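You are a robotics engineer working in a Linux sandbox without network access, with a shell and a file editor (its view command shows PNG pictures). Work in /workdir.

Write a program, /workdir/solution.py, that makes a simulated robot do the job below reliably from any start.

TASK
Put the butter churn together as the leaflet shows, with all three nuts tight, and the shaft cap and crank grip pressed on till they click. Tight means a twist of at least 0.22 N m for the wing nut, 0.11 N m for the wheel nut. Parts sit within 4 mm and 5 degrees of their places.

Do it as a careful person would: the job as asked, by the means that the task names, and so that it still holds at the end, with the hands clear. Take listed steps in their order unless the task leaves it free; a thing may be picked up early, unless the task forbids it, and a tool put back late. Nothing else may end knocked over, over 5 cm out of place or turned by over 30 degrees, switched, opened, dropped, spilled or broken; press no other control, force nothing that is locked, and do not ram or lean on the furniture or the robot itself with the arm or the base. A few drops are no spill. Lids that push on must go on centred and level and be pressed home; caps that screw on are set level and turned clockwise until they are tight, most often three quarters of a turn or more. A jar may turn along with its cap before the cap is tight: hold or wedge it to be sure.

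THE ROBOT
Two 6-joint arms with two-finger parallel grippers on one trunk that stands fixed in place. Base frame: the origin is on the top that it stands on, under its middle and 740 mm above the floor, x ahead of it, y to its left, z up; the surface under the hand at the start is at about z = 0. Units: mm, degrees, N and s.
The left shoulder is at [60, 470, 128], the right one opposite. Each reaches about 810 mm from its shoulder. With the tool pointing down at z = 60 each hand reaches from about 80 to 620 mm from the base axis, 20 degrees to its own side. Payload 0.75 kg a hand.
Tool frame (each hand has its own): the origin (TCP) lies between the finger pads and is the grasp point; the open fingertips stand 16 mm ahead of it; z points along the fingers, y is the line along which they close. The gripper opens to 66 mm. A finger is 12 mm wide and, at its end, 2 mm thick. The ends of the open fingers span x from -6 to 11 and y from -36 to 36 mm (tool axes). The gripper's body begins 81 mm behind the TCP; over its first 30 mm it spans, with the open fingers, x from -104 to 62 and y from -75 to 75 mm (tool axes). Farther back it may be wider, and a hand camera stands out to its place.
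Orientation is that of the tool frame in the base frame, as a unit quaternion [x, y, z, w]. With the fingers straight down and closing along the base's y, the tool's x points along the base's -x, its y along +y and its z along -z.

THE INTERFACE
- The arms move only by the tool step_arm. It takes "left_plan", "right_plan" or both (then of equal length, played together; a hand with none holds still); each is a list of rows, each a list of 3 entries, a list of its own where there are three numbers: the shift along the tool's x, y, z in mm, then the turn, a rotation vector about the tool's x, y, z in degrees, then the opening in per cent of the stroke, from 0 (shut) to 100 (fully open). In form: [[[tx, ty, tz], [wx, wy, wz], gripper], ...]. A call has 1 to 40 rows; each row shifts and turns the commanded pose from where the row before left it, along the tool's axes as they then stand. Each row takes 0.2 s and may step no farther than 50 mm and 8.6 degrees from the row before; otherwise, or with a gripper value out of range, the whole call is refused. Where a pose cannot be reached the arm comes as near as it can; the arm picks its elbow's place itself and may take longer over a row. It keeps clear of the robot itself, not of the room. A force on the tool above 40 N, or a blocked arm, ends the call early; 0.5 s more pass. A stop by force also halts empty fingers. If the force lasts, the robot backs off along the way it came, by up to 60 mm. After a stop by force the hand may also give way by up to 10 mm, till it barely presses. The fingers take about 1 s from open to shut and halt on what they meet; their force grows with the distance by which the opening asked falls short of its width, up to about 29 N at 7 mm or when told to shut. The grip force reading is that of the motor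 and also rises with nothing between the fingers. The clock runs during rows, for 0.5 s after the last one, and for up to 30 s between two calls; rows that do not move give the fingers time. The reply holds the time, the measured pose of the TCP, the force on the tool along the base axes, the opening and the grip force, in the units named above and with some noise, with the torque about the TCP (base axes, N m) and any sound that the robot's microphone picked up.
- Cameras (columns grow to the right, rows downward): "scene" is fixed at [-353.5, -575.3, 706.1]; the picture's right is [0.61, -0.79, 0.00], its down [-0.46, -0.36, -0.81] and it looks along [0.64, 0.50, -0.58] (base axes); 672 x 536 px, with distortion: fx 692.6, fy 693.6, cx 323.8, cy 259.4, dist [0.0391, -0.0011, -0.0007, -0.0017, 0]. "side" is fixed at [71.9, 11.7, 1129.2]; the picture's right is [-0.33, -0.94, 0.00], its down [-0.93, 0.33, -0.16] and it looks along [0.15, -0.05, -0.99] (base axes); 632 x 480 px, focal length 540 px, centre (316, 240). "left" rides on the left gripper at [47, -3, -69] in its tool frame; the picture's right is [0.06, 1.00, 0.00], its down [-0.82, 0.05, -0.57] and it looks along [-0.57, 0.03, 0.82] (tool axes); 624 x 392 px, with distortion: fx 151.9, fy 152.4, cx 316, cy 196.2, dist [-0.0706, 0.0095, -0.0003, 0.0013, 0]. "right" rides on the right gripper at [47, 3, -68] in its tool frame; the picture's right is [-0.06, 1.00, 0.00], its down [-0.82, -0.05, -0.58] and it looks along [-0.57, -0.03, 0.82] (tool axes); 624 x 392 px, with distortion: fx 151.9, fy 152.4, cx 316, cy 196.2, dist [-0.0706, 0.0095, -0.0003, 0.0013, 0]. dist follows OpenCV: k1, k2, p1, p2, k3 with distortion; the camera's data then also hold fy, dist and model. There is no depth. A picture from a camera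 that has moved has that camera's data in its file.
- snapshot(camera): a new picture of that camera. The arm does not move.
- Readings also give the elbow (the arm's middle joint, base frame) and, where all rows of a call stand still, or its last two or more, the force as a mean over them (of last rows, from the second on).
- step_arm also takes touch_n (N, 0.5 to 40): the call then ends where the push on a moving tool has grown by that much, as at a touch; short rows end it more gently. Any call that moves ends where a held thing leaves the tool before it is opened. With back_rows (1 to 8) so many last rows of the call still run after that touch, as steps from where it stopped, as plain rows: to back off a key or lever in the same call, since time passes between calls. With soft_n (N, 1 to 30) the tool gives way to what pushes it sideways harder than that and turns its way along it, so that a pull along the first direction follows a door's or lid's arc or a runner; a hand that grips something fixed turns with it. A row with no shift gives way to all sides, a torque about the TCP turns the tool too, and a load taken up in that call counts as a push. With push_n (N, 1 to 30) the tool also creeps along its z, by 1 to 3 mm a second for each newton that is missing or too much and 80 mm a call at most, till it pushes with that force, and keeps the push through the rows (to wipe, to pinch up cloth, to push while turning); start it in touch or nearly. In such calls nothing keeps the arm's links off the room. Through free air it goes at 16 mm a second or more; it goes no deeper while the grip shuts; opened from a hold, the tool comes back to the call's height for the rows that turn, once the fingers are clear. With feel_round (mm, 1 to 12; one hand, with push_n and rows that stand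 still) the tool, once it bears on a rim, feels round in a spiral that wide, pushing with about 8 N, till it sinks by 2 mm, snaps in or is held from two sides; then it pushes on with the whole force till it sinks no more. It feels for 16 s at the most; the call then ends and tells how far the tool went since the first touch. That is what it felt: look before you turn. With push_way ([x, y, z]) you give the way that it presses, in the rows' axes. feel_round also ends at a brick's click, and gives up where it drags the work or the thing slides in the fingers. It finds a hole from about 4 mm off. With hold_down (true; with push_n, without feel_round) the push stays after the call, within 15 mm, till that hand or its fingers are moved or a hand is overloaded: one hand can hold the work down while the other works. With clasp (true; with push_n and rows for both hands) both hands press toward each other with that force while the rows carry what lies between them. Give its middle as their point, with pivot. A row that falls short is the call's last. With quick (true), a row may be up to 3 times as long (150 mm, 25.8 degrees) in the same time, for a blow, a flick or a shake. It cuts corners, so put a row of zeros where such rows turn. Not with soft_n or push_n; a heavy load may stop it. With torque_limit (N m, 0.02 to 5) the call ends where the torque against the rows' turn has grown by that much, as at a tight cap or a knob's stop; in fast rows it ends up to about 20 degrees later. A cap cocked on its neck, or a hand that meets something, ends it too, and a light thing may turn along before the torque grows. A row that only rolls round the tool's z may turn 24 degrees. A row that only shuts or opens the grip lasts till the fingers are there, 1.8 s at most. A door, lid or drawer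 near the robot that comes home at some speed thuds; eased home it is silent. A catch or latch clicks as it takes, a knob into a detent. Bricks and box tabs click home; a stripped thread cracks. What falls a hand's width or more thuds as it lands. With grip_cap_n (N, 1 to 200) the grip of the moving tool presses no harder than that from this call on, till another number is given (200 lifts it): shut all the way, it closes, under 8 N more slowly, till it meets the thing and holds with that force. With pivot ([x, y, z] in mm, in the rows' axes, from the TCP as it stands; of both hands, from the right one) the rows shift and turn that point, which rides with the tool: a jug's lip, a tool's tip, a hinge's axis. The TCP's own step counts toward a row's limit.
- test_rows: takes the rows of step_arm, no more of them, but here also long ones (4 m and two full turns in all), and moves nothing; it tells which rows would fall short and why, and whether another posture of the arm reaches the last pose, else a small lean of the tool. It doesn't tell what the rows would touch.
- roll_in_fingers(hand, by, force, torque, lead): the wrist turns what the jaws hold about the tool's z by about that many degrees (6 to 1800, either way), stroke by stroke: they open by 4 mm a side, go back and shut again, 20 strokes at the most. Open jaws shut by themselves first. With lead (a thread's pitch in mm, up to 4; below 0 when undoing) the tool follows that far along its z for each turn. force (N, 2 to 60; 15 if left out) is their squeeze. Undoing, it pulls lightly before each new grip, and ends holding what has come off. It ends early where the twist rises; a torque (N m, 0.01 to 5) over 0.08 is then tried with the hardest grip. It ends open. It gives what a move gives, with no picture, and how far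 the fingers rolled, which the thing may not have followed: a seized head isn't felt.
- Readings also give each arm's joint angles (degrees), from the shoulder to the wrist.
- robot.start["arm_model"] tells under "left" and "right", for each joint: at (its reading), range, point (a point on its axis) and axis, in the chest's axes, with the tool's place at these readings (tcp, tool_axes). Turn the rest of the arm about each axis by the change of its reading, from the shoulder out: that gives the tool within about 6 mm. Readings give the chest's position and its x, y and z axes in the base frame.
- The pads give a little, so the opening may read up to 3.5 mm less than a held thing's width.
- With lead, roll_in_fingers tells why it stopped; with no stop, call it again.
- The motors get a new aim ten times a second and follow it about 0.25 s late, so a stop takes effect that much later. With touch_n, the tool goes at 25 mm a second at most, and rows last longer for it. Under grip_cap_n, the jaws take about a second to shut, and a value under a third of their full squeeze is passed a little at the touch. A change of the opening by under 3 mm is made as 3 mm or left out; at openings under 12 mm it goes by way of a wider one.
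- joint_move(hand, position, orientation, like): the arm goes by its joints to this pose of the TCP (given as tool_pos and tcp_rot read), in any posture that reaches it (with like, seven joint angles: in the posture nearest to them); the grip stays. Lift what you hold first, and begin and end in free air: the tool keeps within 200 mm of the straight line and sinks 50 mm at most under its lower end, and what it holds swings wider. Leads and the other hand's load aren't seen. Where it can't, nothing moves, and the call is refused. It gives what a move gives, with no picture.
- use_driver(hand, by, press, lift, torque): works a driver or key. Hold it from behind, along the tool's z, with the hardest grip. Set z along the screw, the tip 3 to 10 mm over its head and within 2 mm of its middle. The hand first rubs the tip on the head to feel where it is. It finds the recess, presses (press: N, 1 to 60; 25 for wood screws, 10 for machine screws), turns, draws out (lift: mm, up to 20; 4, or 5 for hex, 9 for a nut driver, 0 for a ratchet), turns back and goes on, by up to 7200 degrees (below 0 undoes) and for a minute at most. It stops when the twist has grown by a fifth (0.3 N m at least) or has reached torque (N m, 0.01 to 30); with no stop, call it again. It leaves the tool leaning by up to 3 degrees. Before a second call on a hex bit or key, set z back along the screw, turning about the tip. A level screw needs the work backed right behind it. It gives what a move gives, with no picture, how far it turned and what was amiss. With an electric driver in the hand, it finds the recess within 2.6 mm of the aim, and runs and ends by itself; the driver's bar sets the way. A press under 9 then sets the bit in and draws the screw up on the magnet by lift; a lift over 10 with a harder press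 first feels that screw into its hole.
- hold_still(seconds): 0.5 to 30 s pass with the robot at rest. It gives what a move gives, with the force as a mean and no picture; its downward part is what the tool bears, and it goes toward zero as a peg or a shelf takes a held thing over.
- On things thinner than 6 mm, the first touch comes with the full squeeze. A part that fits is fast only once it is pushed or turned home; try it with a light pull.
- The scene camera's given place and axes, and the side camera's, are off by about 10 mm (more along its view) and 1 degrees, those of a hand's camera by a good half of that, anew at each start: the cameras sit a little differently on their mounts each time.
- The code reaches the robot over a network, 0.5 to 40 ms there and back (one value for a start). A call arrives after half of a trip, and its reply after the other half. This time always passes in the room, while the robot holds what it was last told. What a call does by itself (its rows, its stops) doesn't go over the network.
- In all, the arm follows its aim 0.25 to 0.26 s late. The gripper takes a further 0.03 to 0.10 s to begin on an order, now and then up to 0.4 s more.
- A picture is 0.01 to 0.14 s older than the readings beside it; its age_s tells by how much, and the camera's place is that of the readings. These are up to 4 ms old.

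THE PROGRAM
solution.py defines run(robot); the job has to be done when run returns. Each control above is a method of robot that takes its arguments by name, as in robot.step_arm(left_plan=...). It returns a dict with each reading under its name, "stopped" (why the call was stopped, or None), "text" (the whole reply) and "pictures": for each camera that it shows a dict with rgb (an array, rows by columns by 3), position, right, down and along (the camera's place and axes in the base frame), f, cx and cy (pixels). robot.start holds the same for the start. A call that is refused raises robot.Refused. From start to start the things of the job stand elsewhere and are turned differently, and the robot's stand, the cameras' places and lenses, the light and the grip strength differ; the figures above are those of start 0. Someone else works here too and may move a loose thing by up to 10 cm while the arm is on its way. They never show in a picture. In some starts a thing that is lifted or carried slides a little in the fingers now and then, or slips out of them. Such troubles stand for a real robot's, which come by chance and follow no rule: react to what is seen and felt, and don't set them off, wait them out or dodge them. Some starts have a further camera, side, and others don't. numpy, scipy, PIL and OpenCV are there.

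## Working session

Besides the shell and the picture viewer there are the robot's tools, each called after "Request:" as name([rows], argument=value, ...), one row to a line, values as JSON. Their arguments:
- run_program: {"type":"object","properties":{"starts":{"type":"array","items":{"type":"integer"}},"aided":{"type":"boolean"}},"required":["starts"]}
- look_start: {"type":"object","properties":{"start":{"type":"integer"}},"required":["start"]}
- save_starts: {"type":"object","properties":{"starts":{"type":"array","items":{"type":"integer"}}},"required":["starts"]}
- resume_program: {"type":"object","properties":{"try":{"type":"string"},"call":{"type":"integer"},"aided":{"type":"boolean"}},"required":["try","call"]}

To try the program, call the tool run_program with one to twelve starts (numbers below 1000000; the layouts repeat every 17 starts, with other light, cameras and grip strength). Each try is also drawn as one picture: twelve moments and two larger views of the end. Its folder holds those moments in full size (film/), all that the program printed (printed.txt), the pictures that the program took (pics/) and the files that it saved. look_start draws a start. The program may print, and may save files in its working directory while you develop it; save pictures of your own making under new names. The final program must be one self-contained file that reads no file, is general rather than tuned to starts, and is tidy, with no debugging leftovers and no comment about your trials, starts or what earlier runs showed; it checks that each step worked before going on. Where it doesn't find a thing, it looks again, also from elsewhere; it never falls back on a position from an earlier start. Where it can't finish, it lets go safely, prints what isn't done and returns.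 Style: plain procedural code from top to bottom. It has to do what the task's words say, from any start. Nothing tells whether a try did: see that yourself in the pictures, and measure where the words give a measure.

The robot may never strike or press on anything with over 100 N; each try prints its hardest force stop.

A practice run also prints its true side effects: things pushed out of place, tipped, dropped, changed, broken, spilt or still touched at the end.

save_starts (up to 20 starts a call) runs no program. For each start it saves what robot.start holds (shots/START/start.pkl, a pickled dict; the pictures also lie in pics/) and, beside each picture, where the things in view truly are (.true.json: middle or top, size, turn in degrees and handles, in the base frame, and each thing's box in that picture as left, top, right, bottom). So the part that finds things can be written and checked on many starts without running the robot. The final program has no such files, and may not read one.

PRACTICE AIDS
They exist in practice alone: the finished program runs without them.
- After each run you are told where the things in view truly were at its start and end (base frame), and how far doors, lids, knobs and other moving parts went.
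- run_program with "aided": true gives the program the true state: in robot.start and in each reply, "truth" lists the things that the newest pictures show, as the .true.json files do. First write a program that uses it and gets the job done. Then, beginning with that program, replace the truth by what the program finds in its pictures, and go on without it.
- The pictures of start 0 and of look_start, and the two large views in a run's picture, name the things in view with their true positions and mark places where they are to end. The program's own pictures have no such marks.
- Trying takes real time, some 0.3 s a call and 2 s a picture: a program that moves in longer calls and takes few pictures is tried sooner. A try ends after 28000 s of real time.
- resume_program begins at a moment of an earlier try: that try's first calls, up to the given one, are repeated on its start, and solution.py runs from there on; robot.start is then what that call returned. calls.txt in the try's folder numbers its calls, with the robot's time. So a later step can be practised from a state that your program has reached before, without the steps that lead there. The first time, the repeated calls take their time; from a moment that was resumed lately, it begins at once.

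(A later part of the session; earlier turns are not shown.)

```bash
cd /workdir; cat src/i_screw.py src/j_survey.py dev/log.py dev/off.py dev/t21.py dev/t22.py dev/t19.py dev/m21.py
```

```text
# ---------------------------------------------------------------- screwing

def wind(arm, grasp, nut, angle, lead, pace, **options):
    """Takes the hand clockwise round the nut's axis, pace degrees a row, sinking by lead a turn; gives the angle made."""
    count, roll = int(abs(angle) / pace) + 1, arm.q[5]
    joints = np.array([joints_for(arm, *holding_pose(grasp, nut.p - lead * a / 360 * UP, rot_z(-a) @ nut.axes))
                       for a in np.linspace(0, angle, count + 1)])
    joints[:, 5] = np.unwrap(joints[:, 5], period=360)
    stopped = drive(arm, arm.aim + joints[1:] - joints[0], still=1, **options)
    return arm.q[5] - roll, stopped


def turn_nut(arm, grasp, nut, angle, lead, pace, **options):
    made, stopped = wind(arm, grasp, nut, angle, lead, pace, **options)
    nut.p, nut.axes = nut.p - lead * made / 360 * UP, rot_z(-made) @ nut.axes
    return made, stopped


def close_on_nut(arm, nut, grasp):
    """Lines the open fingers up with a nut on its thread, by sight, and shuts them on it."""
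    nut.p, nut.axes, support = fit([look(arm)], nut.shape, nut.p, nut.axes, [2, 2, 0.2, 0, 0, min(nut.shape.period / 3, 35)])
    p, axes = holding_pose(grasp, nut.p, nut.axes)
    for _ in range(3):
        turn = rot_vector(axes @ arm.axes.T)
        if norm(p - arm.p) < 1.7 and norm(turn) < 4:
            break
        shift(arm, p - arm.p, turn, still=int(norm(turn) > 8))
    set_fingers(arm, 0)
    note('afresh', arm.opening, '%.1f' % arm.q[5], (nut.p - arm.p) @ arm.axes, rot_vector(axes @ arm.axes.T), '%.2f' % support, _, nut.p)


def grip_afresh(arm, nut, grasp):
    set_fingers(arm, 2 * nut.shape.radius + 7)
    back = (arm.q[5] + 150) // nut.shape.period * nut.shape.period
    wind(arm, grasp, nut, -back, 0, 7)
    nut.axes = rot_z(back) @ nut.axes
    close_on_nut(arm, nut, grasp)


def twist(arm):
    return world.reply[arm.name + "_moment"][2]


def screw(arm, nut, grasp, lead, most, tight):
    """Turns a nut on by so many degrees at most; tells whether the twist has grown by tight."""
    total, idle = 0, [0.14]
    while total < most - 10:
        if arm.q[5] > 110:
            grip_afresh(arm, nut, grasp)
        made, stopped = turn_nut(arm, grasp, nut, min(150 - arm.q[5], most - total), lead, 7 if total < 1400 else 4.8,
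                                 torque_limit=0.5 * tight)
        total += made
        note('stroke %.0f' % total, stopped, twist(arm))
        if not stopped:
            idle.append(twist(arm))
            continue
        for _ in range(30):
            if arm.q[5] > 160:
                grip_afresh(arm, nut, grasp)
            turn_nut(arm, grasp, nut, 4, lead, 4)
            note('  ', twist(arm), arm.opening)
            if twist(arm) > np.median(idle) + tight:
                return True
    return False


def reach_for_nut(arm, nut):
    grasp = min(ranked_grasps(arm, nut, [0]), key=lambda grasp: joints_for(arm, grasp.p, grasp.axes)[5])
    set_fingers(arm, 2 * nut.shape.radius + 7)
    travel(arm, grasp.p + 30 * UP, grasp.axes)
    move_to(arm, grasp.p, grasp.axes, 8)
    close_on_nut(arm, nut, grasp)
    return grasp


def leave_nut(arm, nut):
    relax(arm)
    set_fingers(arm, 2 * nut.shape.radius + 7)
    move_to(arm, arm.p + 40 * UP)


def press(arm, at, force, pitch=0):
    """Presses down on a point with the shut fingertips; tells how high they ended and what was heard."""
    set_fingers(arm, 0)
    balls = obstacles(arm)
    poses = [(at - axes @ [PAD, 0, 16], axes) for yaw in range(0, 360, 15) for axes in [facing(yaw, pitch)]]
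    costs = [strain_of_pose(arm, p + 14 * UP, axes, 10, 0, balls, -5) for p, axes in poses]
    p, axes = min((cost + 0.1 * norm(rot_vector(axes @ arm.axes.T)), n, p, axes)
                  for n, (cost, (p, axes)) in enumerate(zip(costs, poses)) if cost is not None)[2:]
    travel(arm, p + 16 * UP, axes)
    settle(arm, p + 6 * UP, axes, 1.0, tries=3)
    shift(arm, -7 * UP)
    for share in np.arange(1, 7) / 6:
        drive(arm, [arm.aim + strain(arm, -force / 6 * UP, at)], still=2)
        note('press %.0f' % (share * force), arm.p - p, arm.force, heard())
    relax(arm)
    move_to(arm, p + 25 * UP, axes, 8)
# ---------------------------------------------------------------- the first look round

HIGH = 350
# Poses of the hand: bearing and distance from the shoulder, height, yaw, pitch and roll.
MAIN_POSES = ((0, 280, 230, 60, 0, 0), (0, 480, 230, 0, 20, 0), (-15, 400, 260, -90, 0, 15), (-20, 520, 225, 40, 25, 0),
              (-30, 300, 225, -40, -12, 0), (-40, 450, 240, 90, 0, -15), (-45, 540, 225, -20, 15, 10), (-55, 330, 260, 20, 10, 18),
              (-62, 500, 225, -80, 5, 0), (-70, 540, 230, 60, 12, -12), (-80, 380, 225, 110, 0, 0), (-90, 280, 240, -30, 15, -15))
BACK_POSES = ((-105, 360, 230, 20, 15, 0), (-120, 420, 230, -40, 20, 0), (-130, 300, 240, 30, 10, 0), (-150, 300, 230, 70, 15, 0))
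LOW_POSES = ((-5, 330, 110, -70, 10, 20), (-25, 520, 120, 20, 25, -10), (-45, 300, 110, 100, -20, 0), (-65, 450, 110, -20, 0, -22))
LEAFLET_LEAN, LEAFLET_WIDTH, LEAFLET_HEIGHT = 0.5, 450, 300


def survey_pose(arm, out, radius, z, yaw=0, pitch=0, roll=0):
    """A pose given for the left arm, by its bearing and distance from the shoulder; mirrored for the right one."""
    side = np.sign(arm.shoulder[1])
    axes = rot_z(side * out) @ rot_y(-pitch) @ rot_x(side * roll) @ facing(side * yaw)
    return at_height(arm.shoulder + polar(radius, side * out), z), axes


def rise(arm):
    """Lifts the hand straight up over everything, leaning it outward where the reach ends."""
    path, out = [], bearing(arm.p - arm.shoulder)
    for z in np.linspace(arm.p[2], max(HIGH, arm.p[2]), 8)[1:]:
        for pitch in range(0, 60, 2):
            axes = rot_z(out) @ rot_y(-pitch) @ rot_z(-out) @ arm.axes
            if within_reach(arm, at_height(arm.p, z), axes, 590):
                path.append(joints_for(arm, at_height(arm.p, z), axes))
                break
    follow(arm, path)


def go_high(arm, p, axes):
    goal = joints_for(arm, p, axes)
    path = np.linspace(arm.q, goal, int(abs(goal - arm.q).max() / 10) + 2)[1:]
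    if follow(arm, [(raised(arm, q, HIGH) or [q])[-1] for q in path], 45):
        raise Trouble(world.reply["stopped"])


def track_corners(first, second):
    """Rays to the corners that two pictures from nearly the same place share."""
    one, two = (cv2.cvtColor(view.rgb, cv2.COLOR_RGB2GRAY) for view in (first, second))
    corners = cv2.goodFeaturesToTrack(one, 900, 0.01, 4)
    there, found, _ = cv2.calcOpticalFlowPyrLK(one, two, corners, None, winSize=(13, 13), maxLevel=3)
    back = cv2.calcOpticalFlowPyrLK(two, one, there, None, winSize=(13, 13), maxLevel=3)[0]
    good = (found[:, 0] > 0) & (norm(back - corners)[:, 0] < 0.7)
    return (first, camera_rays(first, corners[good])), (second, camera_rays(second, there[good]))


def triangulate(one, two):
    (first, a), (second, b) = one, two
    a, b = a @ first.frame.T, b @ second.frame.T
    across = np.cross(a, b)
    size = np.maximum(norm(across), 1e-6)
    depth = (np.cross(second.eye - first.eye, b) * across).sum(1) / size ** 2
    good = (depth > 60) & (abs(across @ (second.eye - first.eye)) / size < 0.01 * depth)
    return (first.eye + a * depth[:, None])[good]


def find_leaflet(tracks, slack):
    """Finds the leaning sheet among the corners that stand above the table, and marks it and its stand as obstacles."""
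    points = np.vstack([triangulate(*track) for track in tracks])
    points = points[(points[:, 2] > 40) & (points[:, 2] < LEAFLET_HEIGHT + slack) & (norm(points[:, :2] - [300, 0]) < 600)]
    best = np.zeros(0, int), 0, 0
    for yaw in range(-100, 101):
        offsets = points @ polar(1, yaw, -LEAFLET_LEAN)
        counts = (abs(offsets - offsets[:, None]) < slack).sum(1)
        if len(points) and counts.max() > len(best[0]):
            near = np.flatnonzero(abs(offsets - offsets[counts.argmax()]) < slack)
            best = near, yaw, np.median(offsets[near])
    near, yaw, offset = best
    if len(near) < 40:
        raise Trouble("the leaflet's stand is not found")
    along = points[near] @ polar(1, yaw + 90)
    middle = np.percentile(along[abs(along - np.median(along)) < LEAFLET_WIDTH * 0.8], [1.5, 98.5]).mean()
    side = LEAFLET_WIDTH / 2 - 10
    balls = [rod((22 + LEAFLET_LEAN * z, -side, z), (22 + LEAFLET_LEAN * z, side, z), 20, 28) for z in range(0, LEAFLET_HEIGHT, 25)]
    balls += [rod((150, y, 0), (150, y, 250), 20, 40) for y in (-150, 150)] + [rod((x, -side, -10), (x, side, -10), 20, 50) for x in (70, 120, 170)]
    world.leaflet_balls = moved(np.vstack(balls), rot_z(yaw) @ [offset, middle, 0], rot_z(yaw)) + [0, 0, 0, 2 * slack - 12]
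    note('leaflet', len(points), len(near), yaw, offset, middle)


def survey_views(arm, poses, margin):
    """Pictures from these poses, or from as much above them as the obstacles ask for."""
    views = []
    for pose in poses:
        low = joints_for(arm, *survey_pose(arm, *pose))
        for q in [low] + raised(arm, low, HIGH):
            path = (within_reach(arm, *true_pose(arm, q), 599) and clearance(arm, q, obstacles(arm)) > margin
                    and route(arm, arm.q, q, margin))
            if path:
                if follow(arm, path, 45):
                    raise Trouble(world.reply["stopped"])
                views.append(look(arm))
                find_table(views[-1])
                break
    return views
import pickle,time as _time,zlib,base64,traceback
LOG=[]; CALLS=[0]; SNAPS=[0]; T0=_time.time()
np.set_printoptions(precision=2,suppress=True,linewidth=200)
class Spy:
    def __init__(s,r): s.r=r; s.start=r.start; s.Refused=r.Refused
    def __getattr__(s,n):
        f=getattr(s.r,n)
        def g(**k):
            CALLS[0]+=1; SNAPS[0]+=n=='snapshot'; return f(**k)
        return g
def keep(tag,**k):
    k['tag']=tag; k['call']=CALLS[0]; k['reply']={a:b for a,b in world.reply.items() if a!='pictures'}; LOG.append(k)
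def packview(v):
    d={a:(b.name if a=='arm' else b) for a,b in vars(v).items() if a in('arm','q','matrix','dist','opening')}
    d['snap']=getattr(v,'snap',None); d['errors']=v.arm.errors.copy(); return d
def keepview(tag,v,**k): keep(tag,view=packview(v),errors=v.arm.errors.copy(),**k)
def dump(): pickle.dump(dict(log=LOG,snaps=SNAPS[0],arms=[{k:v for k,v in vars(a).items() if k!='held'} for a in world.arms]),open('log.pkl','wb'))
def checkpoint(tag):
    shapes=[(p,p.shape) for p in world.parts]
    for p in world.parts: p.shape=None
    d={k:v for k,v in vars(world).items() if k not in('robot','shapes','views')}; d['reply']={a:b for a,b in world.reply.items() if a!='pictures'}
    pickle.dump((CALLS[0],d),open('cp_%s.pkl'%tag,'wb'))
    for p,s in shapes: p.shape=s
    print('[cp %s call %d clock %.0f real %.0f]'%(tag,CALLS[0],world.reply['clock'],_time.time()-T0))
def restore(robot):
    CALLS[0],d=pickle.loads(zlib.decompress(base64.b64decode(STATE))); vars(world).update(d); world.robot=Spy(robot)
    world.shapes=make_shapes(); world.views=[]
    for p in world.parts: p.shape=world.shapes[p.name]
NAMES={'churn base':'base','churn jar':'jar','churn shaft':'shaft','churn paddle':'paddle','seal ring':'seal','churn lid':'lid','small pinion':'pinion','spacer bush':'spacer','crank wheel':'wheel','cork stopper':'cork','wing nut':'wing nut','shaft cap':'cap','wheel nut':'wheel nut','crank grip':'grip'}
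def truth(name=None):
    out=[]
    for c in ('side',):
        try: out+=[t for t in world.robot.snapshot(camera=c).get('truth') or [] if t not in out]
        except Exception: pass
    return [(NAMES.get(t['name']),t['centre'],t['yaw'],t['tilt'],t['foot_top_z']) for t in out if name is None or NAMES.get(t['name'])==name]
def truth_parts():
    world.shapes=make_shapes(); world.parts=[]
    for t in world.robot.start['truth']:
        if t['name'] not in NAMES: continue
        n=NAMES[t['name']]; c=np.array(t['centre'],float); A=rot_z(t['yaw']); p=at_height(c,4 if n=='shaft' else 0)
        if n=='wing nut': A=A@rot_x(90); p=c-A@[0,0,10]
        if n=='grip': A=A@rot_z(180)@rot_y(86); p=c-A@[0,0,24]
        if n=='lid': p=p-A@[0,3.5,0]
        world.parts.append(Record(name=n,found=True,p=p,axes=A,shape=world.shapes[n]))
        if n=='shaft': world.parts.append(Record(name='holder',found=True,p=at_height(p,0),axes=np.eye(3),shape=world.shapes['holder']))
    x0=[p for p in world.parts if p.name=='shaft'][0].p[0]+110
    world.leaflet_balls=np.vstack([rod((x0+0.5*z+10,-220,z),(x0+0.5*z+10,280,z),20) for z in range(0,301,25)])
def P(name,k=0): return [p for p in world.parts if p.name==name][k]
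def dev_calibrate():
    L,R=world.arms; rng=np.random.default_rng(0); V=[]
    park=lambda a:travel(a,at_height(a.shoulder+polar(250,0),260),facing(0))
    for a in world.arms: reset_aim(a)
    park(R)
    for a in world.arms:
        s=1 if a is L else -1
        for k in range(16):
            for _ in range(200):
                az=-s*rng.uniform(-5,75); p=at_height(a.shoulder+polar(rng.uniform(260,520),az),rng.uniform(130,260))
                ax=rot_z(az)@rot_x(rng.uniform(-20,20)*(k%3==0))@rot_z(-az)@facing(az*.5+rng.uniform(-90,90),rng.uniform(-15,15)*(k%2))
                if within_reach(a,p,ax) and clearance(a,joints_for(a,p,ax),obstacles(a))>35: break
            travel(a,p,ax); v=look(a); find_table(v); V.append(v); keepview('cal',v,aim=a.aim)
        park(a)
    print(calibrate(V,((16,1),(10,2),(4,4))),L.errors,R.errors)

_look=look
def look(arm):
    v=_look(arm); v.snap=SNAPS[0]; return v
_fit=fit
def fit(views,shape,p,axes,spread,others=(),pivot=None,basis=np.eye(3),search=True):
    r=_fit(views,shape,p,axes,spread,others,pivot,basis,search)
    LOG.append(dict(tag='fit',call=CALLS[0],name=[k for k,s in world.shapes.items() if s is shape][0],views=[packview(v) for v in views],p0=p,axes0=axes,spread=spread,pivot=pivot,basis=basis,others=[(o.name,o.p,o.axes) for o in others],out=r))
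    if VERBOSE: print('   fit#%d %s n%d'%(sum(e['tag']=='fit' for e in LOG)-1,LOG[-1]['name'],len(views)),r[0],'d',r[0]-p,rot_vector(r[1]@axes.T),'s %.2f'%r[2])
    return r
VERBOSE=True
def note(*a): print('  ',*a)
def M(arm): return np.array(world.reply[arm.name+'_moment'])
def heard(): return [l for l in world.reply['text'].split('\n') if any(w in l.lower() for w in('sound','hear','click','crack','microph'))]
"offline loader: exec the src files into this namespace"
import glob,pickle,sys,time,json
sys.path.insert(0,'/workdir/dev')
from mont import mont
for _f in sorted(glob.glob('/workdir/src/[a-y]_*.py')): exec(compile(open(_f).read(),_f,'exec'))
np.set_printoptions(precision=2,suppress=True,linewidth=200)
def start(s): return pickle.load(open(f'/workdir/shots/{s}/start.pkl','rb'))
def boot(s): set_up(Record(start=start(s)))
def armof(h): return world.arms[HANDS.index(h)]
def load(path):
    d=pickle.load(open(f'/workdir/runs/{path}/log.pkl','rb')); set_up(Record(start=d['start']))
    for e in d['log']:
        if 'view' in e:
            v=Record(**e['view']); v.arm=armof(v.arm); v.arm.errors=e['errors']; place_camera(v); e['v']=v
    return d
def virt(v,c,half=30,n=300,up=UP):
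    "virtual pinhole view looking at c; +-half mm at c"
    d=np.array(c,float)-v.eye; d/=norm(d)
    if abs(d@up)>0.97: up=-v.frame[:,1]*-1
    r=np.cross(d,up); r/=norm(r); dn=np.cross(d,r)
    g=np.linspace(-half,half,n); P=c+g[None,:,None]*r+g[:,None,None]*dn
    uv=project(v,P).astype('f4'); im=cv2.remap(v.rgb,uv,None,cv2.INTER_CUBIC)
    def to(X):
        X=np.array(X,float)-v.eye; t=norm(np.array(c)-v.eye)/(X@d)
        return np.stack([(X@r*t+half)/(2*half)*(n-1),(X@dn*t+half)/(2*half)*(n-1)],-1)
    return im,to
def gam(im,g=0.75): return (255*(im/255.)**g).astype('u1')
def overlay(v,items,c,half,n=300,g=0.75):
    im,to=virt(v,c,half,n); im=gam(im,g).copy()
    for shape,p,axes in items:
        P,W=seen_edges(v,shape,p,axes)
        for u in to(P@axes.T+p):
            if 0<=u[0]<n-1 and 0<=u[1]<n-1: im[int(u[1]+.5),int(u[0]+.5)]=(0,255,255); im[int(u[1]+.5)-1,int(u[0]+.5)]=(0,0,255)
    return im
NAMES={'churn base':'base','churn jar':'jar','churn shaft':'shaft','churn paddle':'paddle','seal ring':'seal','churn lid':'lid','small pinion':'pinion','spacer bush':'spacer','crank wheel':'wheel','cork stopper':'cork','wing nut':'wing nut','shaft cap':'cap','wheel nut':'wheel nut','crank grip':'grip'}

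import cv2 as _cv
def loadrun(prefix):
    f=sorted(glob.glob(f'/workdir/runs/{prefix}*/log.pkl'))[0]; d=pickle.load(open(f,'rb')); d['dir']=f[:-8]
    world.arms=[Record(**a) for a in d['arms']]; world.shapes=make_shapes()
    d['pics']=sorted(glob.glob(d['dir']+'/pics/*.png'),key=lambda n:int(n.split('/')[-1].split('_')[0]))[-d['snaps']:]
    d['fits']=[e for e in d['log'] if e['tag']=='fit']
    return d
def unpack(d,v):
    v=Record(**v); v.arm=armof(v.arm); place_camera(v,v.errors); f=d['pics'][v.snap-1]; assert v.arm.name in f,f
    v.rgb=_cv.imread(f)[...,::-1].copy(); return v
def showfit(d,k,half=None,n=330,maxv=4,at=None):
    e=d['fits'][k]; s=world.shapes[e['name']]; p,A,sc=e['out']; c=p+A@np.array(at if at is not None else [0,0,(s.height-10)/2],float)
    if at is None and len(s.edges): c=p+A@((s.edges[:,:3].max(0)+s.edges[:,:3].min(0))/2)
    out=[]
    for v in e['views'][:maxv]:
        im=overlay(unpack(d,v),[(s,p,A)],c,half or 1.3*max(s.radius,np.ptp(s.edges[:,2])/2),n); _cv.putText(im,'%d %s %.2f'%(k,e['name'],sc),(3,12),0,.45,(255,255,0)); out.append(im)
    return out
def runviews(prefix,tags=None):
    d=loadrun(prefix); out=[]
    for e in d['log']:
        if 'view' in e and (tags is None or e['tag'] in tags):
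            v=unpack(d,e['view']); v.tag=e['tag']; out.append(v)
    return d,out
from off import *
import os
def data(name,redo=False):
    d,V=runviews(name)
    for v in V: find_table(v)
    f=d['dir']+'/cal.pkl'
    if redo or not os.path.exists(f):
        world.reply=d['log'][-1]['reply']; out={}
        for k,use in (('nolow',[v for v in V if v.tag!='low']),('all',V)):
            t=time.time(); g=calibrate(use,((16,1),(10,2),(4,4)) if k=='nolow' else ((4,4),)); out[k]=[a.errors.copy() for a in world.arms]; print(name,k,len(use),'gap %.2f'%g,'t %.0f'%(time.time()-t))
        pickle.dump(out,open(f,'wb'))
    cal=pickle.load(open(f,'rb'))
    for a,e in zip(world.arms,cal['all']): a.errors=e
    for v in V: place_camera(v)
    T=[(NAMES[t['name']],np.array(t['centre'],float),t['yaw']) for t in pickle.load(open(d['dir']+'/truth.pkl','rb')) if t['name'] in NAMES]
    return d,V,T,cal
RUNS=['037_start%d'%s for s in(36,17,18,20,21,22,25,27)]
if __name__=='__main__':
  for r in RUNS:
    d,V,T,cal=data(r)
    for a,e0,e1 in zip(world.arms,cal['nolow'],cal['all']):
        q=joints_for(a,at_height(a.shoulder+polar(450,-40*np.sign(a.shoulder[1])),30),facing(0))
        print('   ',true_pose(a,q,e1)[0]-true_pose(a,q,e0)[0],rot_vector(true_pose(a,q,e1)[1]@true_pose(a,q,e0)[1].T),(e1-e0)[14:17],e1[14:17])
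from t21 import *
def tones(view):
    logs=np.log(view.rgb.astype(np.float32)+6)
    return logs-(view.table_light+view.table_hue).astype('f4')
def top_view(views,grid):
    layers=[];ws=[]
    for v in views:
        px=project(v,grid); d=grid-v.eye; dist=norm(d)
        ok=(px[...,1]<175)&(px[...,1]>2)&(px[...,0]>2)&(px[...,0]<621)&(dist<1.9*v.eye[2])
        layers.append(sample(tones(v),px)); ws.append(ok*(v.eye[2]/dist)**2/dist**2)
    L=np.array(layers); W=np.array(ws)
    k=5
    idx=np.argsort(-W,0)[:k]; L=np.take_along_axis(L,idx[...,None],0); W=np.take_along_axis(W,idx,0)
    L[W==0]=np.nan
    import warnings; warnings.simplefilter('ignore')
    return np.nan_to_num(np.nanmedian(L,0),nan=-3),(np.array(ws)>0).sum(0)
if __name__=='__main__':
  ims=[]
  for r in sys.argv[1:]:
    d,V,T,cal=data('037_start'+r); V=[v for v in V if v.tag!='low']
    t=time.time(); top,n=top_view(V,MAP+np.float32([0,0,7])); print(time.time()-t,[int(n[tuple(np.round(map_pixels(c)[::-1]).astype(int))]) for _,c,_ in T])
    im=np.clip(np.exp(top)*140,0,255).astype('u1')[::-1,::-1][20:-60,40:-40]
    ims.append(im)
  mont(ims,2,scale=1.5)
from off import *
def things(s):
    T={}
    for f in glob.glob(f'/workdir/shots/{s}/pics/*.true.json'):
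        d=json.load(open(f)); d=d if isinstance(d,list) else d.get('things',d)
        for t in d:
            if isinstance(t,dict) and t['name'] in NAMES:
                c=t.get('centre') or t.get('middle'); T[t['name'],tuple(c)]=(NAMES[t['name']],np.array(c,float),t['yaw'],max(t['size'][:2]) /2 if t['name']!='crank grip' else 24)
    return list(T.values())
if __name__=='__main__':
  S=np.array([[60,470,0],[60,-470,0.]])
  for s in [0,1,19]+list(range(3,17)):
    T=things(s); b=[t for t in T if t[0]=='base'][0]; c=at_height(b[1],0); A=rot_z(b[2]); out=[]
    for r in(0,40,80):
        m=c+(S[1]-c)/norm(S[1]-c)*r; e=m+(S[0]-m)/norm(S[0]-m)*max(norm(S[0]-m)-465,0)
        path=np.vstack([np.linspace(c,m,10),np.linspace(m,e,20)]); hit=[]
        for n,p,y,rad in T:
            if n=='base': continue
            g=box_gap((at_height(p,0)-path)@A,(-95,-65,-1),(95,65,1)).min()-(22 if n=='shaft' else 65 if n=='lid' else rad)
            if g<12: hit.append(n+'%d'%g)
        out.append('%d:%s->%s'%(r,','.join(hit),e[:2].round()))
    print(s,len(T),' | '.join(out))
def run(robot):
    set_up(Spy(robot)); world.parts=[]
    try:
        for arm in world.arms: arm.grip=0; reset_aim(arm); rise(arm)
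        for arm in world.arms: go_high(arm,*survey_pose(arm,0,250,HIGH))
        V=[]
        for arm in world.arms:
            for out,radius,yaw,pitch in ((-62,400,50,10),(-40,380,5,20)):
                for d in (0,4.5):
                    go_high(arm,*survey_pose(arm,out+d,radius,HIGH,yaw,pitch)); V.append(look(arm)); keepview('high',V[-1])
            go_high(arm,*survey_pose(arm,0,250,HIGH))
        find_leaflet([track_corners(*V[i:i+2]) for i in range(0,8,2)],25)
        for arm in world.arms:
            for v in survey_views(arm,MAIN_POSES,20): keepview('main',v)
            for v in survey_views(arm,BACK_POSES,30): keepview('back',v)
            park(arm)
        lb=world.leaflet_balls; truth_parts(); world.leaflet_balls=lb
        for arm in world.arms:
            for v in survey_views(arm,LOW_POSES,35): keepview('low',v)
            park(arm)
        print(world.reply['clock'],_time.time()-T0,_time.process_time(),SNAPS)
        pickle.dump(robot.start['truth'],open('truth.pkl','wb'))
    finally: dump()
```

```bash
cd /workdir; for i in 5 6 7 9 11 13 14 15 16 17 18 19; do echo "#### m$i"; cat dev/m$i.py; echo; done; cat dev/mont.py dev/t23.py
```

```text
#### m5
def run(robot):
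  try:
    restore(robot); L,R=world.arms; rb=world.robot
    b=P('base'); j=L.held
    seat=b.p+10*UP; balls=obstacles(L)
    c=[(strain_of_pose(L,*holding_pose(j,seat,A),30,20,balls,.5),A) for A in seat_poses(j,0)]; A=min([x for x in c if x[0] is not None],key=lambda x:x[0])[1]
    put_on(L,j,seat,A,5.5,[b],tolerance=1); let_go(L,20,45)
    inspect(L,j,[0,0,60],[2,2,1,0,0,0],190,(55,65),2); note(truth('jar')); checkpoint('jar')
    s=P('shaft'); seat=j.p+6.5*UP
    g,A=plan_fitting(L,s,seat,0,130); take(L,s,g); note(truth('shaft')); checkpoint('shaft_up')
    put_on(L,s,seat,A,25,[j],depth=-4); let_go(L,25,60)
    inspect(L,s,[0,0,135],[0,0,2,2,2,20],100,(15,30),3); note(truth('shaft'))
    checkpoint('shaft')
  finally: dump()

#### m6
def run(robot):
  try:
    restore(robot); L,R=world.arms; rb=world.robot
    world.table=np.zeros(MAP.shape[:2],'f4'); world.table[(MAP[...,0]>40)&(MAP[...,0]<700)&(abs(MAP[...,1])<560)]=1
    b=P('base'); j=P('jar'); s=P('shaft'); PIT=(0,15,-15,30,-30)
    for k in (0,1):
        V,_=inspect(L,s,[0,0,125],[1,1,1,1,1,15],105,(20,35),3); top=s.p+s.axes@[0,0,158]; yaw=bearing(s.axes[:,0]); note(top,yaw,truth('shaft'))
        d=P('paddle',k); seat=at_height(top,46+30*k)
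        arm,g,A=fetch(d,at_height(seat,103),yaw,90,PIT)
        put_on(arm,d,seat,A,top[2]-seat[2],[s],depth=100-seat[2],tolerance=.7); let_go(arm,g.opening,70); d.p=seat; note(truth('paddle'),world.reply['text'][-200:])
        checkpoint('paddle%d'%k)
    d=P('seal'); seat=j.p+101*UP
    arm,g,A=fetch(d,seat,0,70,PIT); checkpoint('seal_up')
    put_on(arm,d,seat,A,11,[j,b],depth=-4,tolerance=.7); let_go(arm,g.opening,60); note(truth('seal'))
    checkpoint('seal')
  finally: dump()

#### m7
def run(robot):
  try:
    restore(robot); L,R=world.arms; rb=world.robot
    world.table[MAP[...,0]<110]=0; b=P("base"); j=P("jar"); s=P("shaft"); PIT=(0,15,-15,30,-30); e=P('seal'); e.p=j.p+101*UP; e.axes=np.eye(3)
    V,_=inspect(L,s,[0,0,135],[1,1,1,1,1,5],115,(25,40),3); top=s.p+s.axes@[0,0,158]; note(top,truth('shaft'))
    refit(b,V,1.5)
    d=P('lid'); yaw=bearing(b.axes[:,0]); yaw+=180*(b.axes[0,1]<0); seat=b.p+125*UP
    arm,g,A=fetch(d,seat,yaw,70,PIT); checkpoint('lid_up')
    hov=at_height(top,seat[2])
    put_on(arm,d,hov,A,top[2]-seat[2],[b,e],depth=29,tolerance=.5); checkpoint('lid_shaft')
    v=look(arm); measure_hold(arm,v); note(gauge(v,[b]),d.p-seat,rot_vector(d.axes@A.T))
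    shift(arm,at_height(seat-d.p,0),rot_vector(A@d.axes.T)*UP); carry_along(d and arm); note(d.p-seat,rot_vector(d.axes@A.T))
    for k in range(4):
        shift(arm,-8*UP); carry_along(arm); note(d.p-seat,rot_vector(d.axes@A.T),arm.force,truth('lid'))
    checkpoint('lid_down')
  finally: dump()

#### m9
def run(robot):
  try:
    restore(robot); L,R=world.arms; rb=world.robot
    b=P("base"); d=P('lid'); d.axes=rot_z(bearing(d.axes[:,0]))
    for k in (0,1):
        n=P('wing nut',k); print(n.p,n.axes)
        worker=L; p=d.p+d.axes@[STUD*(1-2*k),0,14]
        def suits(spot, rest):
            if rest is None:
                return norm((spot - worker.shoulder)[:2]) < 560
            return not upright(rest) or plan_fitting(worker, rest, p, 0, 30)
        for _ in range(3):
            t=_time.time(); plan=plan_shifting(n,suits)
            note('shift', plan[0].name, plan[1].pitch, plan[1].roll, plan[2],plan[3],_time.time()-t)
            make_way(plan[0]); s=shift_part(n,*plan); note(s,n.p,n.axes,truth('wing nut'))
            if upright(n): break
        checkpoint('nut%d_stood'%k)
  finally: dump()

#### m11
def down(arm,n,g,limit,fast=1500):
    total=0; n.p=at_height(n.p,146); n.axes=rot_z(bearing(n.axes[:,0]))
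    while total<limit-5:
        made,stopped=turn_nut(arm,g,n,min(155-arm.q[5],limit-total),1.25,7 if total<fast else 3,torque_limit=.15); total+=made
        note('%.0f'%total,stopped,world.reply['left_moment'],truth('wing nut'),truth('lid')[0][1:])
        if stopped: return True
        if total<limit-5: grip_afresh(arm,n,g)
def run(robot):
  try:
    restore(robot); L,R=world.arms; rb=world.robot
    b=P("base"); d=P('lid'); n0=P('wing nut',0); n0.p=np.array([183.,-14,0]); n0.axes=rot_z(109)
    for k in (0,1):
        p=b.p+b.axes@[STUD*(2*k-1),0,139]; n=P('wing nut',k)
        arm,g,A=fetch(n,p,0,30,(0,)); note(n.in_hand,g.in_hand)
        put_on(arm,n,p,A,12,[d,b],depth=5,tolerance=.5); checkpoint('nut%d_on'%k)
        down(arm,n,g,(1850,2600)[k])
        if k==0: arm.held=None; set_fingers(arm,g.opening); move_to(arm,arm.p+40*UP); checkpoint('nut0_down')
    checkpoint('nut_snug')
    for k in range(24):
        if arm.q[5]>165: grip_afresh(arm,n,g)
        turn_nut(arm,g,n,1.5,1.25,3); t=world.reply['text']
        note('%.1f %.2f'%(arm.q[5],(arm.aim-arm.q)[5]),world.reply['left_moment'],arm.opening,[l for l in t.split('\n') if 'sound' in l.lower() or 'hear' in l.lower()],(truth('wing nut')[-1][1:3],truth('base')[0][2]) if k%3==0 else '')
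  finally: dump()
VERBOSE=False

#### m13
PIT=(0,15,-15,30,-30)
def follow_lid(V,sp=3):
    d=P('lid'); p0,A0=d.p,d.axes; s=refit(d,V,sp); T=d.axes@A0.T
    for q in world.parts:
        if q is not d and q.name!='wing nut' and norm((q.p-p0)[:2])<80: q.p=d.p+T@(q.p-p0); q.axes=T@q.axes
    note('lid',d.p,bearing(d.axes[:,0]),s)
def run(robot):
  try:
    restore(robot); L,R=world.arms; rb=world.robot; arm=R
    b=P("base"); d=P('lid'); n=P('wing nut',1); s=P('shaft'); R.held=None
    leave_nut(R,n); g=reach_for_nut(R,n); note(screw(R,n,g,1.25,900,.45)); leave_nut(R,n)
    make_way(L); n=P('wing nut',0); g=reach_for_nut(L,n); note(screw(L,n,g,1.25,900,.45)); leave_nut(L,n)
    follow_lid([look(L)],4); note([t for t in truth() if t[0] in('base','wing nut','lid','shaft')]); checkpoint('nuts')
    c=P('cork'); seat=d.p+d.axes@[0,CORK_HOLE,3]
    arm,g,A=fetch(c,seat,0,30,PIT); put_on(arm,c,seat,A,11,[d],depth=-3,tolerance=.5); let_go(arm,g.opening,30); note(truth('cork'))
    checkpoint('cork_on')
    press(arm,at_height(seat,c.p[2]+25.3),24); note(truth('cork')); c.p=seat
    checkpoint('cork')
  finally: dump()
VERBOSE=False

#### m14
PIT=(0,15,-15,30,-30)
def run(robot):
  try:
    restore(robot); L,R=world.arms; rb=world.robot
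    b=P("base"); d=P('lid'); s=P('shaft'); n=P('pinion')
    print([(p.name,p.p) for p in world.parts])
    V,sup=inspect(L,s,[0,0,146],[1,1,0,1,1,20],85,(30,45),3); note(bearing(s.axes[:,0]),sup,truth('shaft'))
    top=s.p+s.axes@[0,0,158]; yaw=bearing(s.axes[:,0]); seat=at_height(top,153); note(top)
    n.shape.period=90
    arm,g,A=fetch(n,seat,yaw,30,PIT); checkpoint('pinion_up')
    put_on(arm,n,seat,A,22,[d,s],depth=-3,tolerance=.4); note(truth('pinion'),truth('shaft')); checkpoint('pinion_down')
    let_go(arm,g.opening,35); note(truth('pinion'),truth('shaft')); n.p=seat; checkpoint('pinion')
    c=P('cap'); seat=at_height(top,169)
    arm,g,A=fetch(c,seat,0,30,PIT)
    put_on(arm,c,seat,A,6,[d,n,s],depth=-3,tolerance=.4); note(truth('cap'),world.reply['text'][-300:]); checkpoint('cap_down')
    let_go(arm,g.opening,25); note(truth('cap')); checkpoint('cap_on')
    press(arm,at_height(c.p,c.p[2]+14.2),30); note(truth('cap')); c.p=seat
    checkpoint('cap')
  finally: dump()

#### m15
PIT=(0,15,-15,30,-30)
def run(robot):
  try:
    restore(robot); L,R=world.arms; rb=world.robot
    b=P("base"); d=P('lid'); s=P('shaft'); n=P('pinion'); n.p=at_height(n.p,151); n.axes=rot_z(bearing(n.axes[:,0])); c=P('cap'); c.p=at_height(c.p,168); c.axes=np.eye(3)
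    sp=P('spacer'); seat=d.p+d.axes@[0,AXLE,14]
    arm,g,A=fetch(sp,seat,0,50,PIT); checkpoint('spacer_up')
    put_on(arm,sp,seat,A,41,[d],depth=-2,tolerance=.4); note(truth('spacer')); checkpoint('spacer_down')
    let_go(arm,g.opening,50); note(truth('spacer')); sp.p=seat; checkpoint('spacer')
    w=P('wheel'); seat=d.p+d.axes@[0,AXLE,26]
    V,sup=inspect(L,n,[0,0,8],[1,1,0,0,0,12],90,(45,55),2); note(bearing(n.axes[:,0]),sup,truth('pinion'))
    line=bearing(seat-n.p); ph=wrap(bearing(n.axes[:,0])+18-line,36)   # a pinion tooth is ph from the line of centres
    yaw=line+180-ph*10/32+90   # gap of the wheel faces it
    note(line,ph,yaw)
    w.shape.period=180
    arm,g,A=fetch(w,seat,yaw,45,PIT); checkpoint('wheel_up')
    put_on(arm,w,seat,A,29,[d],depth=-2,tolerance=.4); note(truth('wheel'),truth('pinion')); checkpoint('wheel_down')
    let_go(arm,g.opening,45); note(truth('wheel'),truth('pinion')); w.p=seat; checkpoint('wheel')
  finally: dump()

#### m16
PIT=(0,15,-15,30,-30)
def run(robot):
  try:
    restore(robot); L,R=world.arms; rb=world.robot
    b=P("base"); d=P('lid'); s=P('shaft'); n=P('pinion'); w=P('wheel'); w.axes=rot_z(bearing(w.axes[:,0])); n.axes=rot_z(-176)
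    make_way(L)
    V,sup=inspect(L,n,[0,0,8],[1,1,1,3,3,12],95,(45,55),3); note(bearing(n.axes[:,0]),sup,truth('pinion'))
    w.p,w.axes,sup=fit(V,w.shape,w.p+4*UP,w.axes,[1,1,4,5,5,3],neighbours(w)); note(w.p,w.axes[:,2],bearing(w.axes[:,0]),sup,truth('wheel'))
    checkpoint('seen')
    w0=Record(**vars(w)); w.axes=rot_z(bearing(w.axes[:,0]))
    g=ranked_grasps(L,w,(0,))[0]; set_fingers(L,34); travel(L,g.p+30*UP,g.axes); settle(L,g.p+15*UP,g.axes,.7); shift(L,-13*UP)
    for k in range(5):
        set_fingers(L,0); o=L.opening; wind(L,g,w,2.5,0,2); set_fingers(L,30); note(o,L.q[5],truth('wheel'),truth('pinion'))
    checkpoint('wig')
  finally: dump()

#### m17
PIT=(0,15,-15,30,-30)
def run(robot):
  try:
    restore(robot); L,R=world.arms; rb=world.robot; arm=L
    b=P("base"); d=P('lid'); s=P('shaft'); w=P('wheel')
    n=P('wheel nut'); seat=d.p+d.axes@[0,AXLE,47]
    g=Record(in_hand=np.array([3.5,0,25.]),in_hand_axes=min((facing(0).T@rot_z(22.5+45*k) for k in range(8)),key=lambda A:norm(rot_vector(A@n.in_hand_axes.T))))
    A=min(seat_poses(n,0),key=lambda A:abs(joints_for(L,*holding_pose(g,seat,A))[5]+120))
    put_on(arm,n,seat,A,12,[d,w],depth=3,tolerance=.4); checkpoint('wn_on'); arm.held=None
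    n.p=at_height(seat,n.p[2]); n.axes=rot_z(bearing(n.axes[:,0])); total=0
    while total<2900:
        made,stopped=turn_nut(arm,g,n,150-arm.q[5],1.0,7,torque_limit=.12); total+=made
        note('%.0f'%total,stopped,M(arm),arm.opening,n.p,truth('wheel nut'))
        if stopped: break
        if total<400:
            p0=arm.p
            for k in range(4):
                shift(arm,3*UP); note('pull',arm.p-p0,arm.force)
            shift(arm,-9*UP); note('pull',arm.p-p0,arm.force,truth('wheel nut'))
        grip_afresh(arm,n,g)
    checkpoint('wn_snug')
    for k in range(14):
        if arm.q[5]>160: grip_afresh(arm,n,g)
        turn_nut(arm,g,n,3,1.0,3); note('%.1f %.2f'%(arm.q[5],(arm.aim-arm.q)[5]),M(arm),arm.opening,heard(),truth('wheel nut'))
    checkpoint('wn_tight')
  finally: dump()
VERBOSE=False

#### m18
def follow_lid(V,sp=3):
    d=P('lid'); p0,A0=d.p,d.axes; s=refit(d,V,sp); T=d.axes@A0.T
    for q in world.parts:
        if q is not d and q.name!='wheel nut' and norm((q.p-p0)[:2])<80: q.p=d.p+T@(q.p-p0); q.axes=T@q.axes
    note('lid',d.p,bearing(d.axes[:,0]),s)
def run(robot):
  try:
    restore(robot); L,R=world.arms; rb=world.robot; arm=L
    b=P("base"); d=P('lid'); s=P('shaft'); w=P('wheel'); n=P('wheel nut'); g=P('grip')
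    leave_nut(L,n); follow_lid([look(L)],4)
    V,sup=inspect(L,w,[CRANK/2,0,15],[1,1,1,1,1,4],110,(40,55),2); note(w.p,bearing(w.axes[:,0]),sup,truth('wheel'))
    seat=w.p+w.axes@[CRANK,0,12]
    plans=[pl for a in world.arms for pl in [plan_fitting(a,g,seat,0,25,(39,-39,20,-20,0))] if pl]
    for pl in plans: note(pl[0],pl[1].name,pl[2].pitch,holding_pose(pl[2],seat,pl[3])[1][:,2])
    _,arm,gr,A=min(plans,key=lambda p:p[0]); make_way(arm); take(arm,g,gr); note(g.p,g.axes[:,2],truth('grip')); checkpoint('grip_up')
    put_on(arm,g,seat,A,15,[d,w],depth=-1,tolerance=.4); note(heard()); checkpoint('grip_down')
    let_go(arm,gr.opening,50); note(truth('grip')); checkpoint('grip_on'); g.p=seat; g.axes=np.eye(3)
    make_way(L); press(L,seat+48*UP,30); note(truth('grip'),truth('wheel'),truth('base')); park(L)
    checkpoint('grip')
  finally: dump()

#### m19
def brief(): return [l for l in world.reply['text'].split('\n') if not any(l.startswith(k) for k in('right','chest','left_j','left_el','left j','left_o','left_g','left_t'))]
def run(robot):
  try:
    restore(robot); L,R=world.arms; rb=world.robot; arm=L
    b=P("base"); d=P('lid'); s=P('shaft'); w=P('wheel'); n=P('wheel nut'); g=P('grip')
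    seat=w.p+w.axes@[CRANK,0,12]
    A=min(seat_poses(g,0),key=lambda A:holding_pose(g,seat,A)[1][1,2])
    try: put_on(arm,g,seat,A,20,[d,w],depth=11,tolerance=.4)
    except Trouble as e: print(e)
    checkpoint('grip_stall'); p0=arm.p
    take_readings(rb.step_arm(left_plan=[[[0,0,0],[0,0,0],0]]*3,push_n=6,feel_round=4,push_way=(arm.axes.T@-UP).tolist()))
    note(arm.p-p0,brief(),truth('grip'),truth('base'),[k for k in world.reply])
    for k in range(2):
        take_readings(rb.step_arm(left_plan=[[[0,0,0],[0,0,0],0]]*3)); note(arm.p-p0,arm.force)
    checkpoint('felt')
    take_readings(rb.step_arm(left_plan=[[[0,0,0],[0,0,0],60]]*5)); note(arm.p-p0,arm.force,truth('grip'))
  finally: dump()

import sys,cv2,numpy as np
def mont(ims,cols=3,out='/tmp/m.png',scale=1):
    ims=[cv2.resize(i,None,fx=scale,fy=scale,interpolation=cv2.INTER_CUBIC if scale>1 else cv2.INTER_AREA) if scale!=1 else i for i in ims]
    h=max(i.shape[0] for i in ims); w=max(i.shape[1] for i in ims)
    W=np.zeros((h*((len(ims)+cols-1)//cols),w*min(cols,len(ims)),3),np.uint8)
    for k,i in enumerate(ims):
        if i.ndim==2: i=np.dstack([i]*3)
        W[h*(k//cols):h*(k//cols)+i.shape[0],w*(k%cols):w*(k%cols)+i.shape[1]]=i
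    cv2.imwrite(out,W[...,::-1])
from t22 import *
import collections
S=collections.defaultdict(list)
R={'base':(62,64),'jar':(18,40),'shaft':(10,18),'paddle':(0,12),'seal':(47,52),'lid':(20,50),'wheel':(12,32),'pinion':(0,11),'wing nut':(0,8),'cork':(0,9),'cap':(0,5),'spacer':(0,7),'wheel nut':(0,9),'grip':(0,6)}
for r in RUNS:
    d,V,T,cal=data(r); V=[v for v in V if v.tag!='low']
    top,n=top_view(V,MAP+np.float32([0,0,7]))
    l=top.mean(2); bg=cv2.resize(ndimage.median_filter(l[::4,::4],15),l.shape[::-1])
    F=np.dstack([l-bg,top[...,0]-top[...,1],top[...,1]-top[...,2]])
    for name,c,y in T:
        dd=norm(MAP[...,:2]-c[:2]); m=(dd>=R[name][0])&(dd<=R[name][1]); S[name].append(np.r_[np.median(F[m],0),np.std(F[m],0),np.median(l[m])])
    m=(norm(MAP[...,:2]-[300,-300])<150)&(abs(F).sum(2)<.3); S['table'].append(np.r_[np.median(F[m],0),np.std(F[m],0),0])
for k,v in S.items():
    v=np.array(v); print('%-10s'%k,'lo',v[:,[0,6,1,2]].min(0),'hi',v[:,[0,6,1,2]].max(0),'sd',v[:,3:6].mean(0))
```

```bash
cd /workdir/dev; python3 t22.py 18 36 | tail -3; ls ../runs | tail -30
```

```text
1.6785192489624023 [20, 19, 12, 13, 16, 8, 15, 12, 8, 12, 14, 13, 8, 14, 7, 15]
1.4134995937347412 [22, 5, 16, 10, 6, 5, 11, 9, 11, 6, 12, 12, 14, 11, 16, 14]
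022_start9
023_start9
024_start9
025_start9
026_start9
027_start9
028_start9
029_start9
030_start9
031_start9
032_start9
033_start9
034_start9
035_start9
036_start0
036_start12
036_start19
036_start7
037_start17
037_start18
037_start20
037_start21
037_start22
037_start23
037_start24
037_start25
037_start27
037_start29
037_start33
037_start36
```

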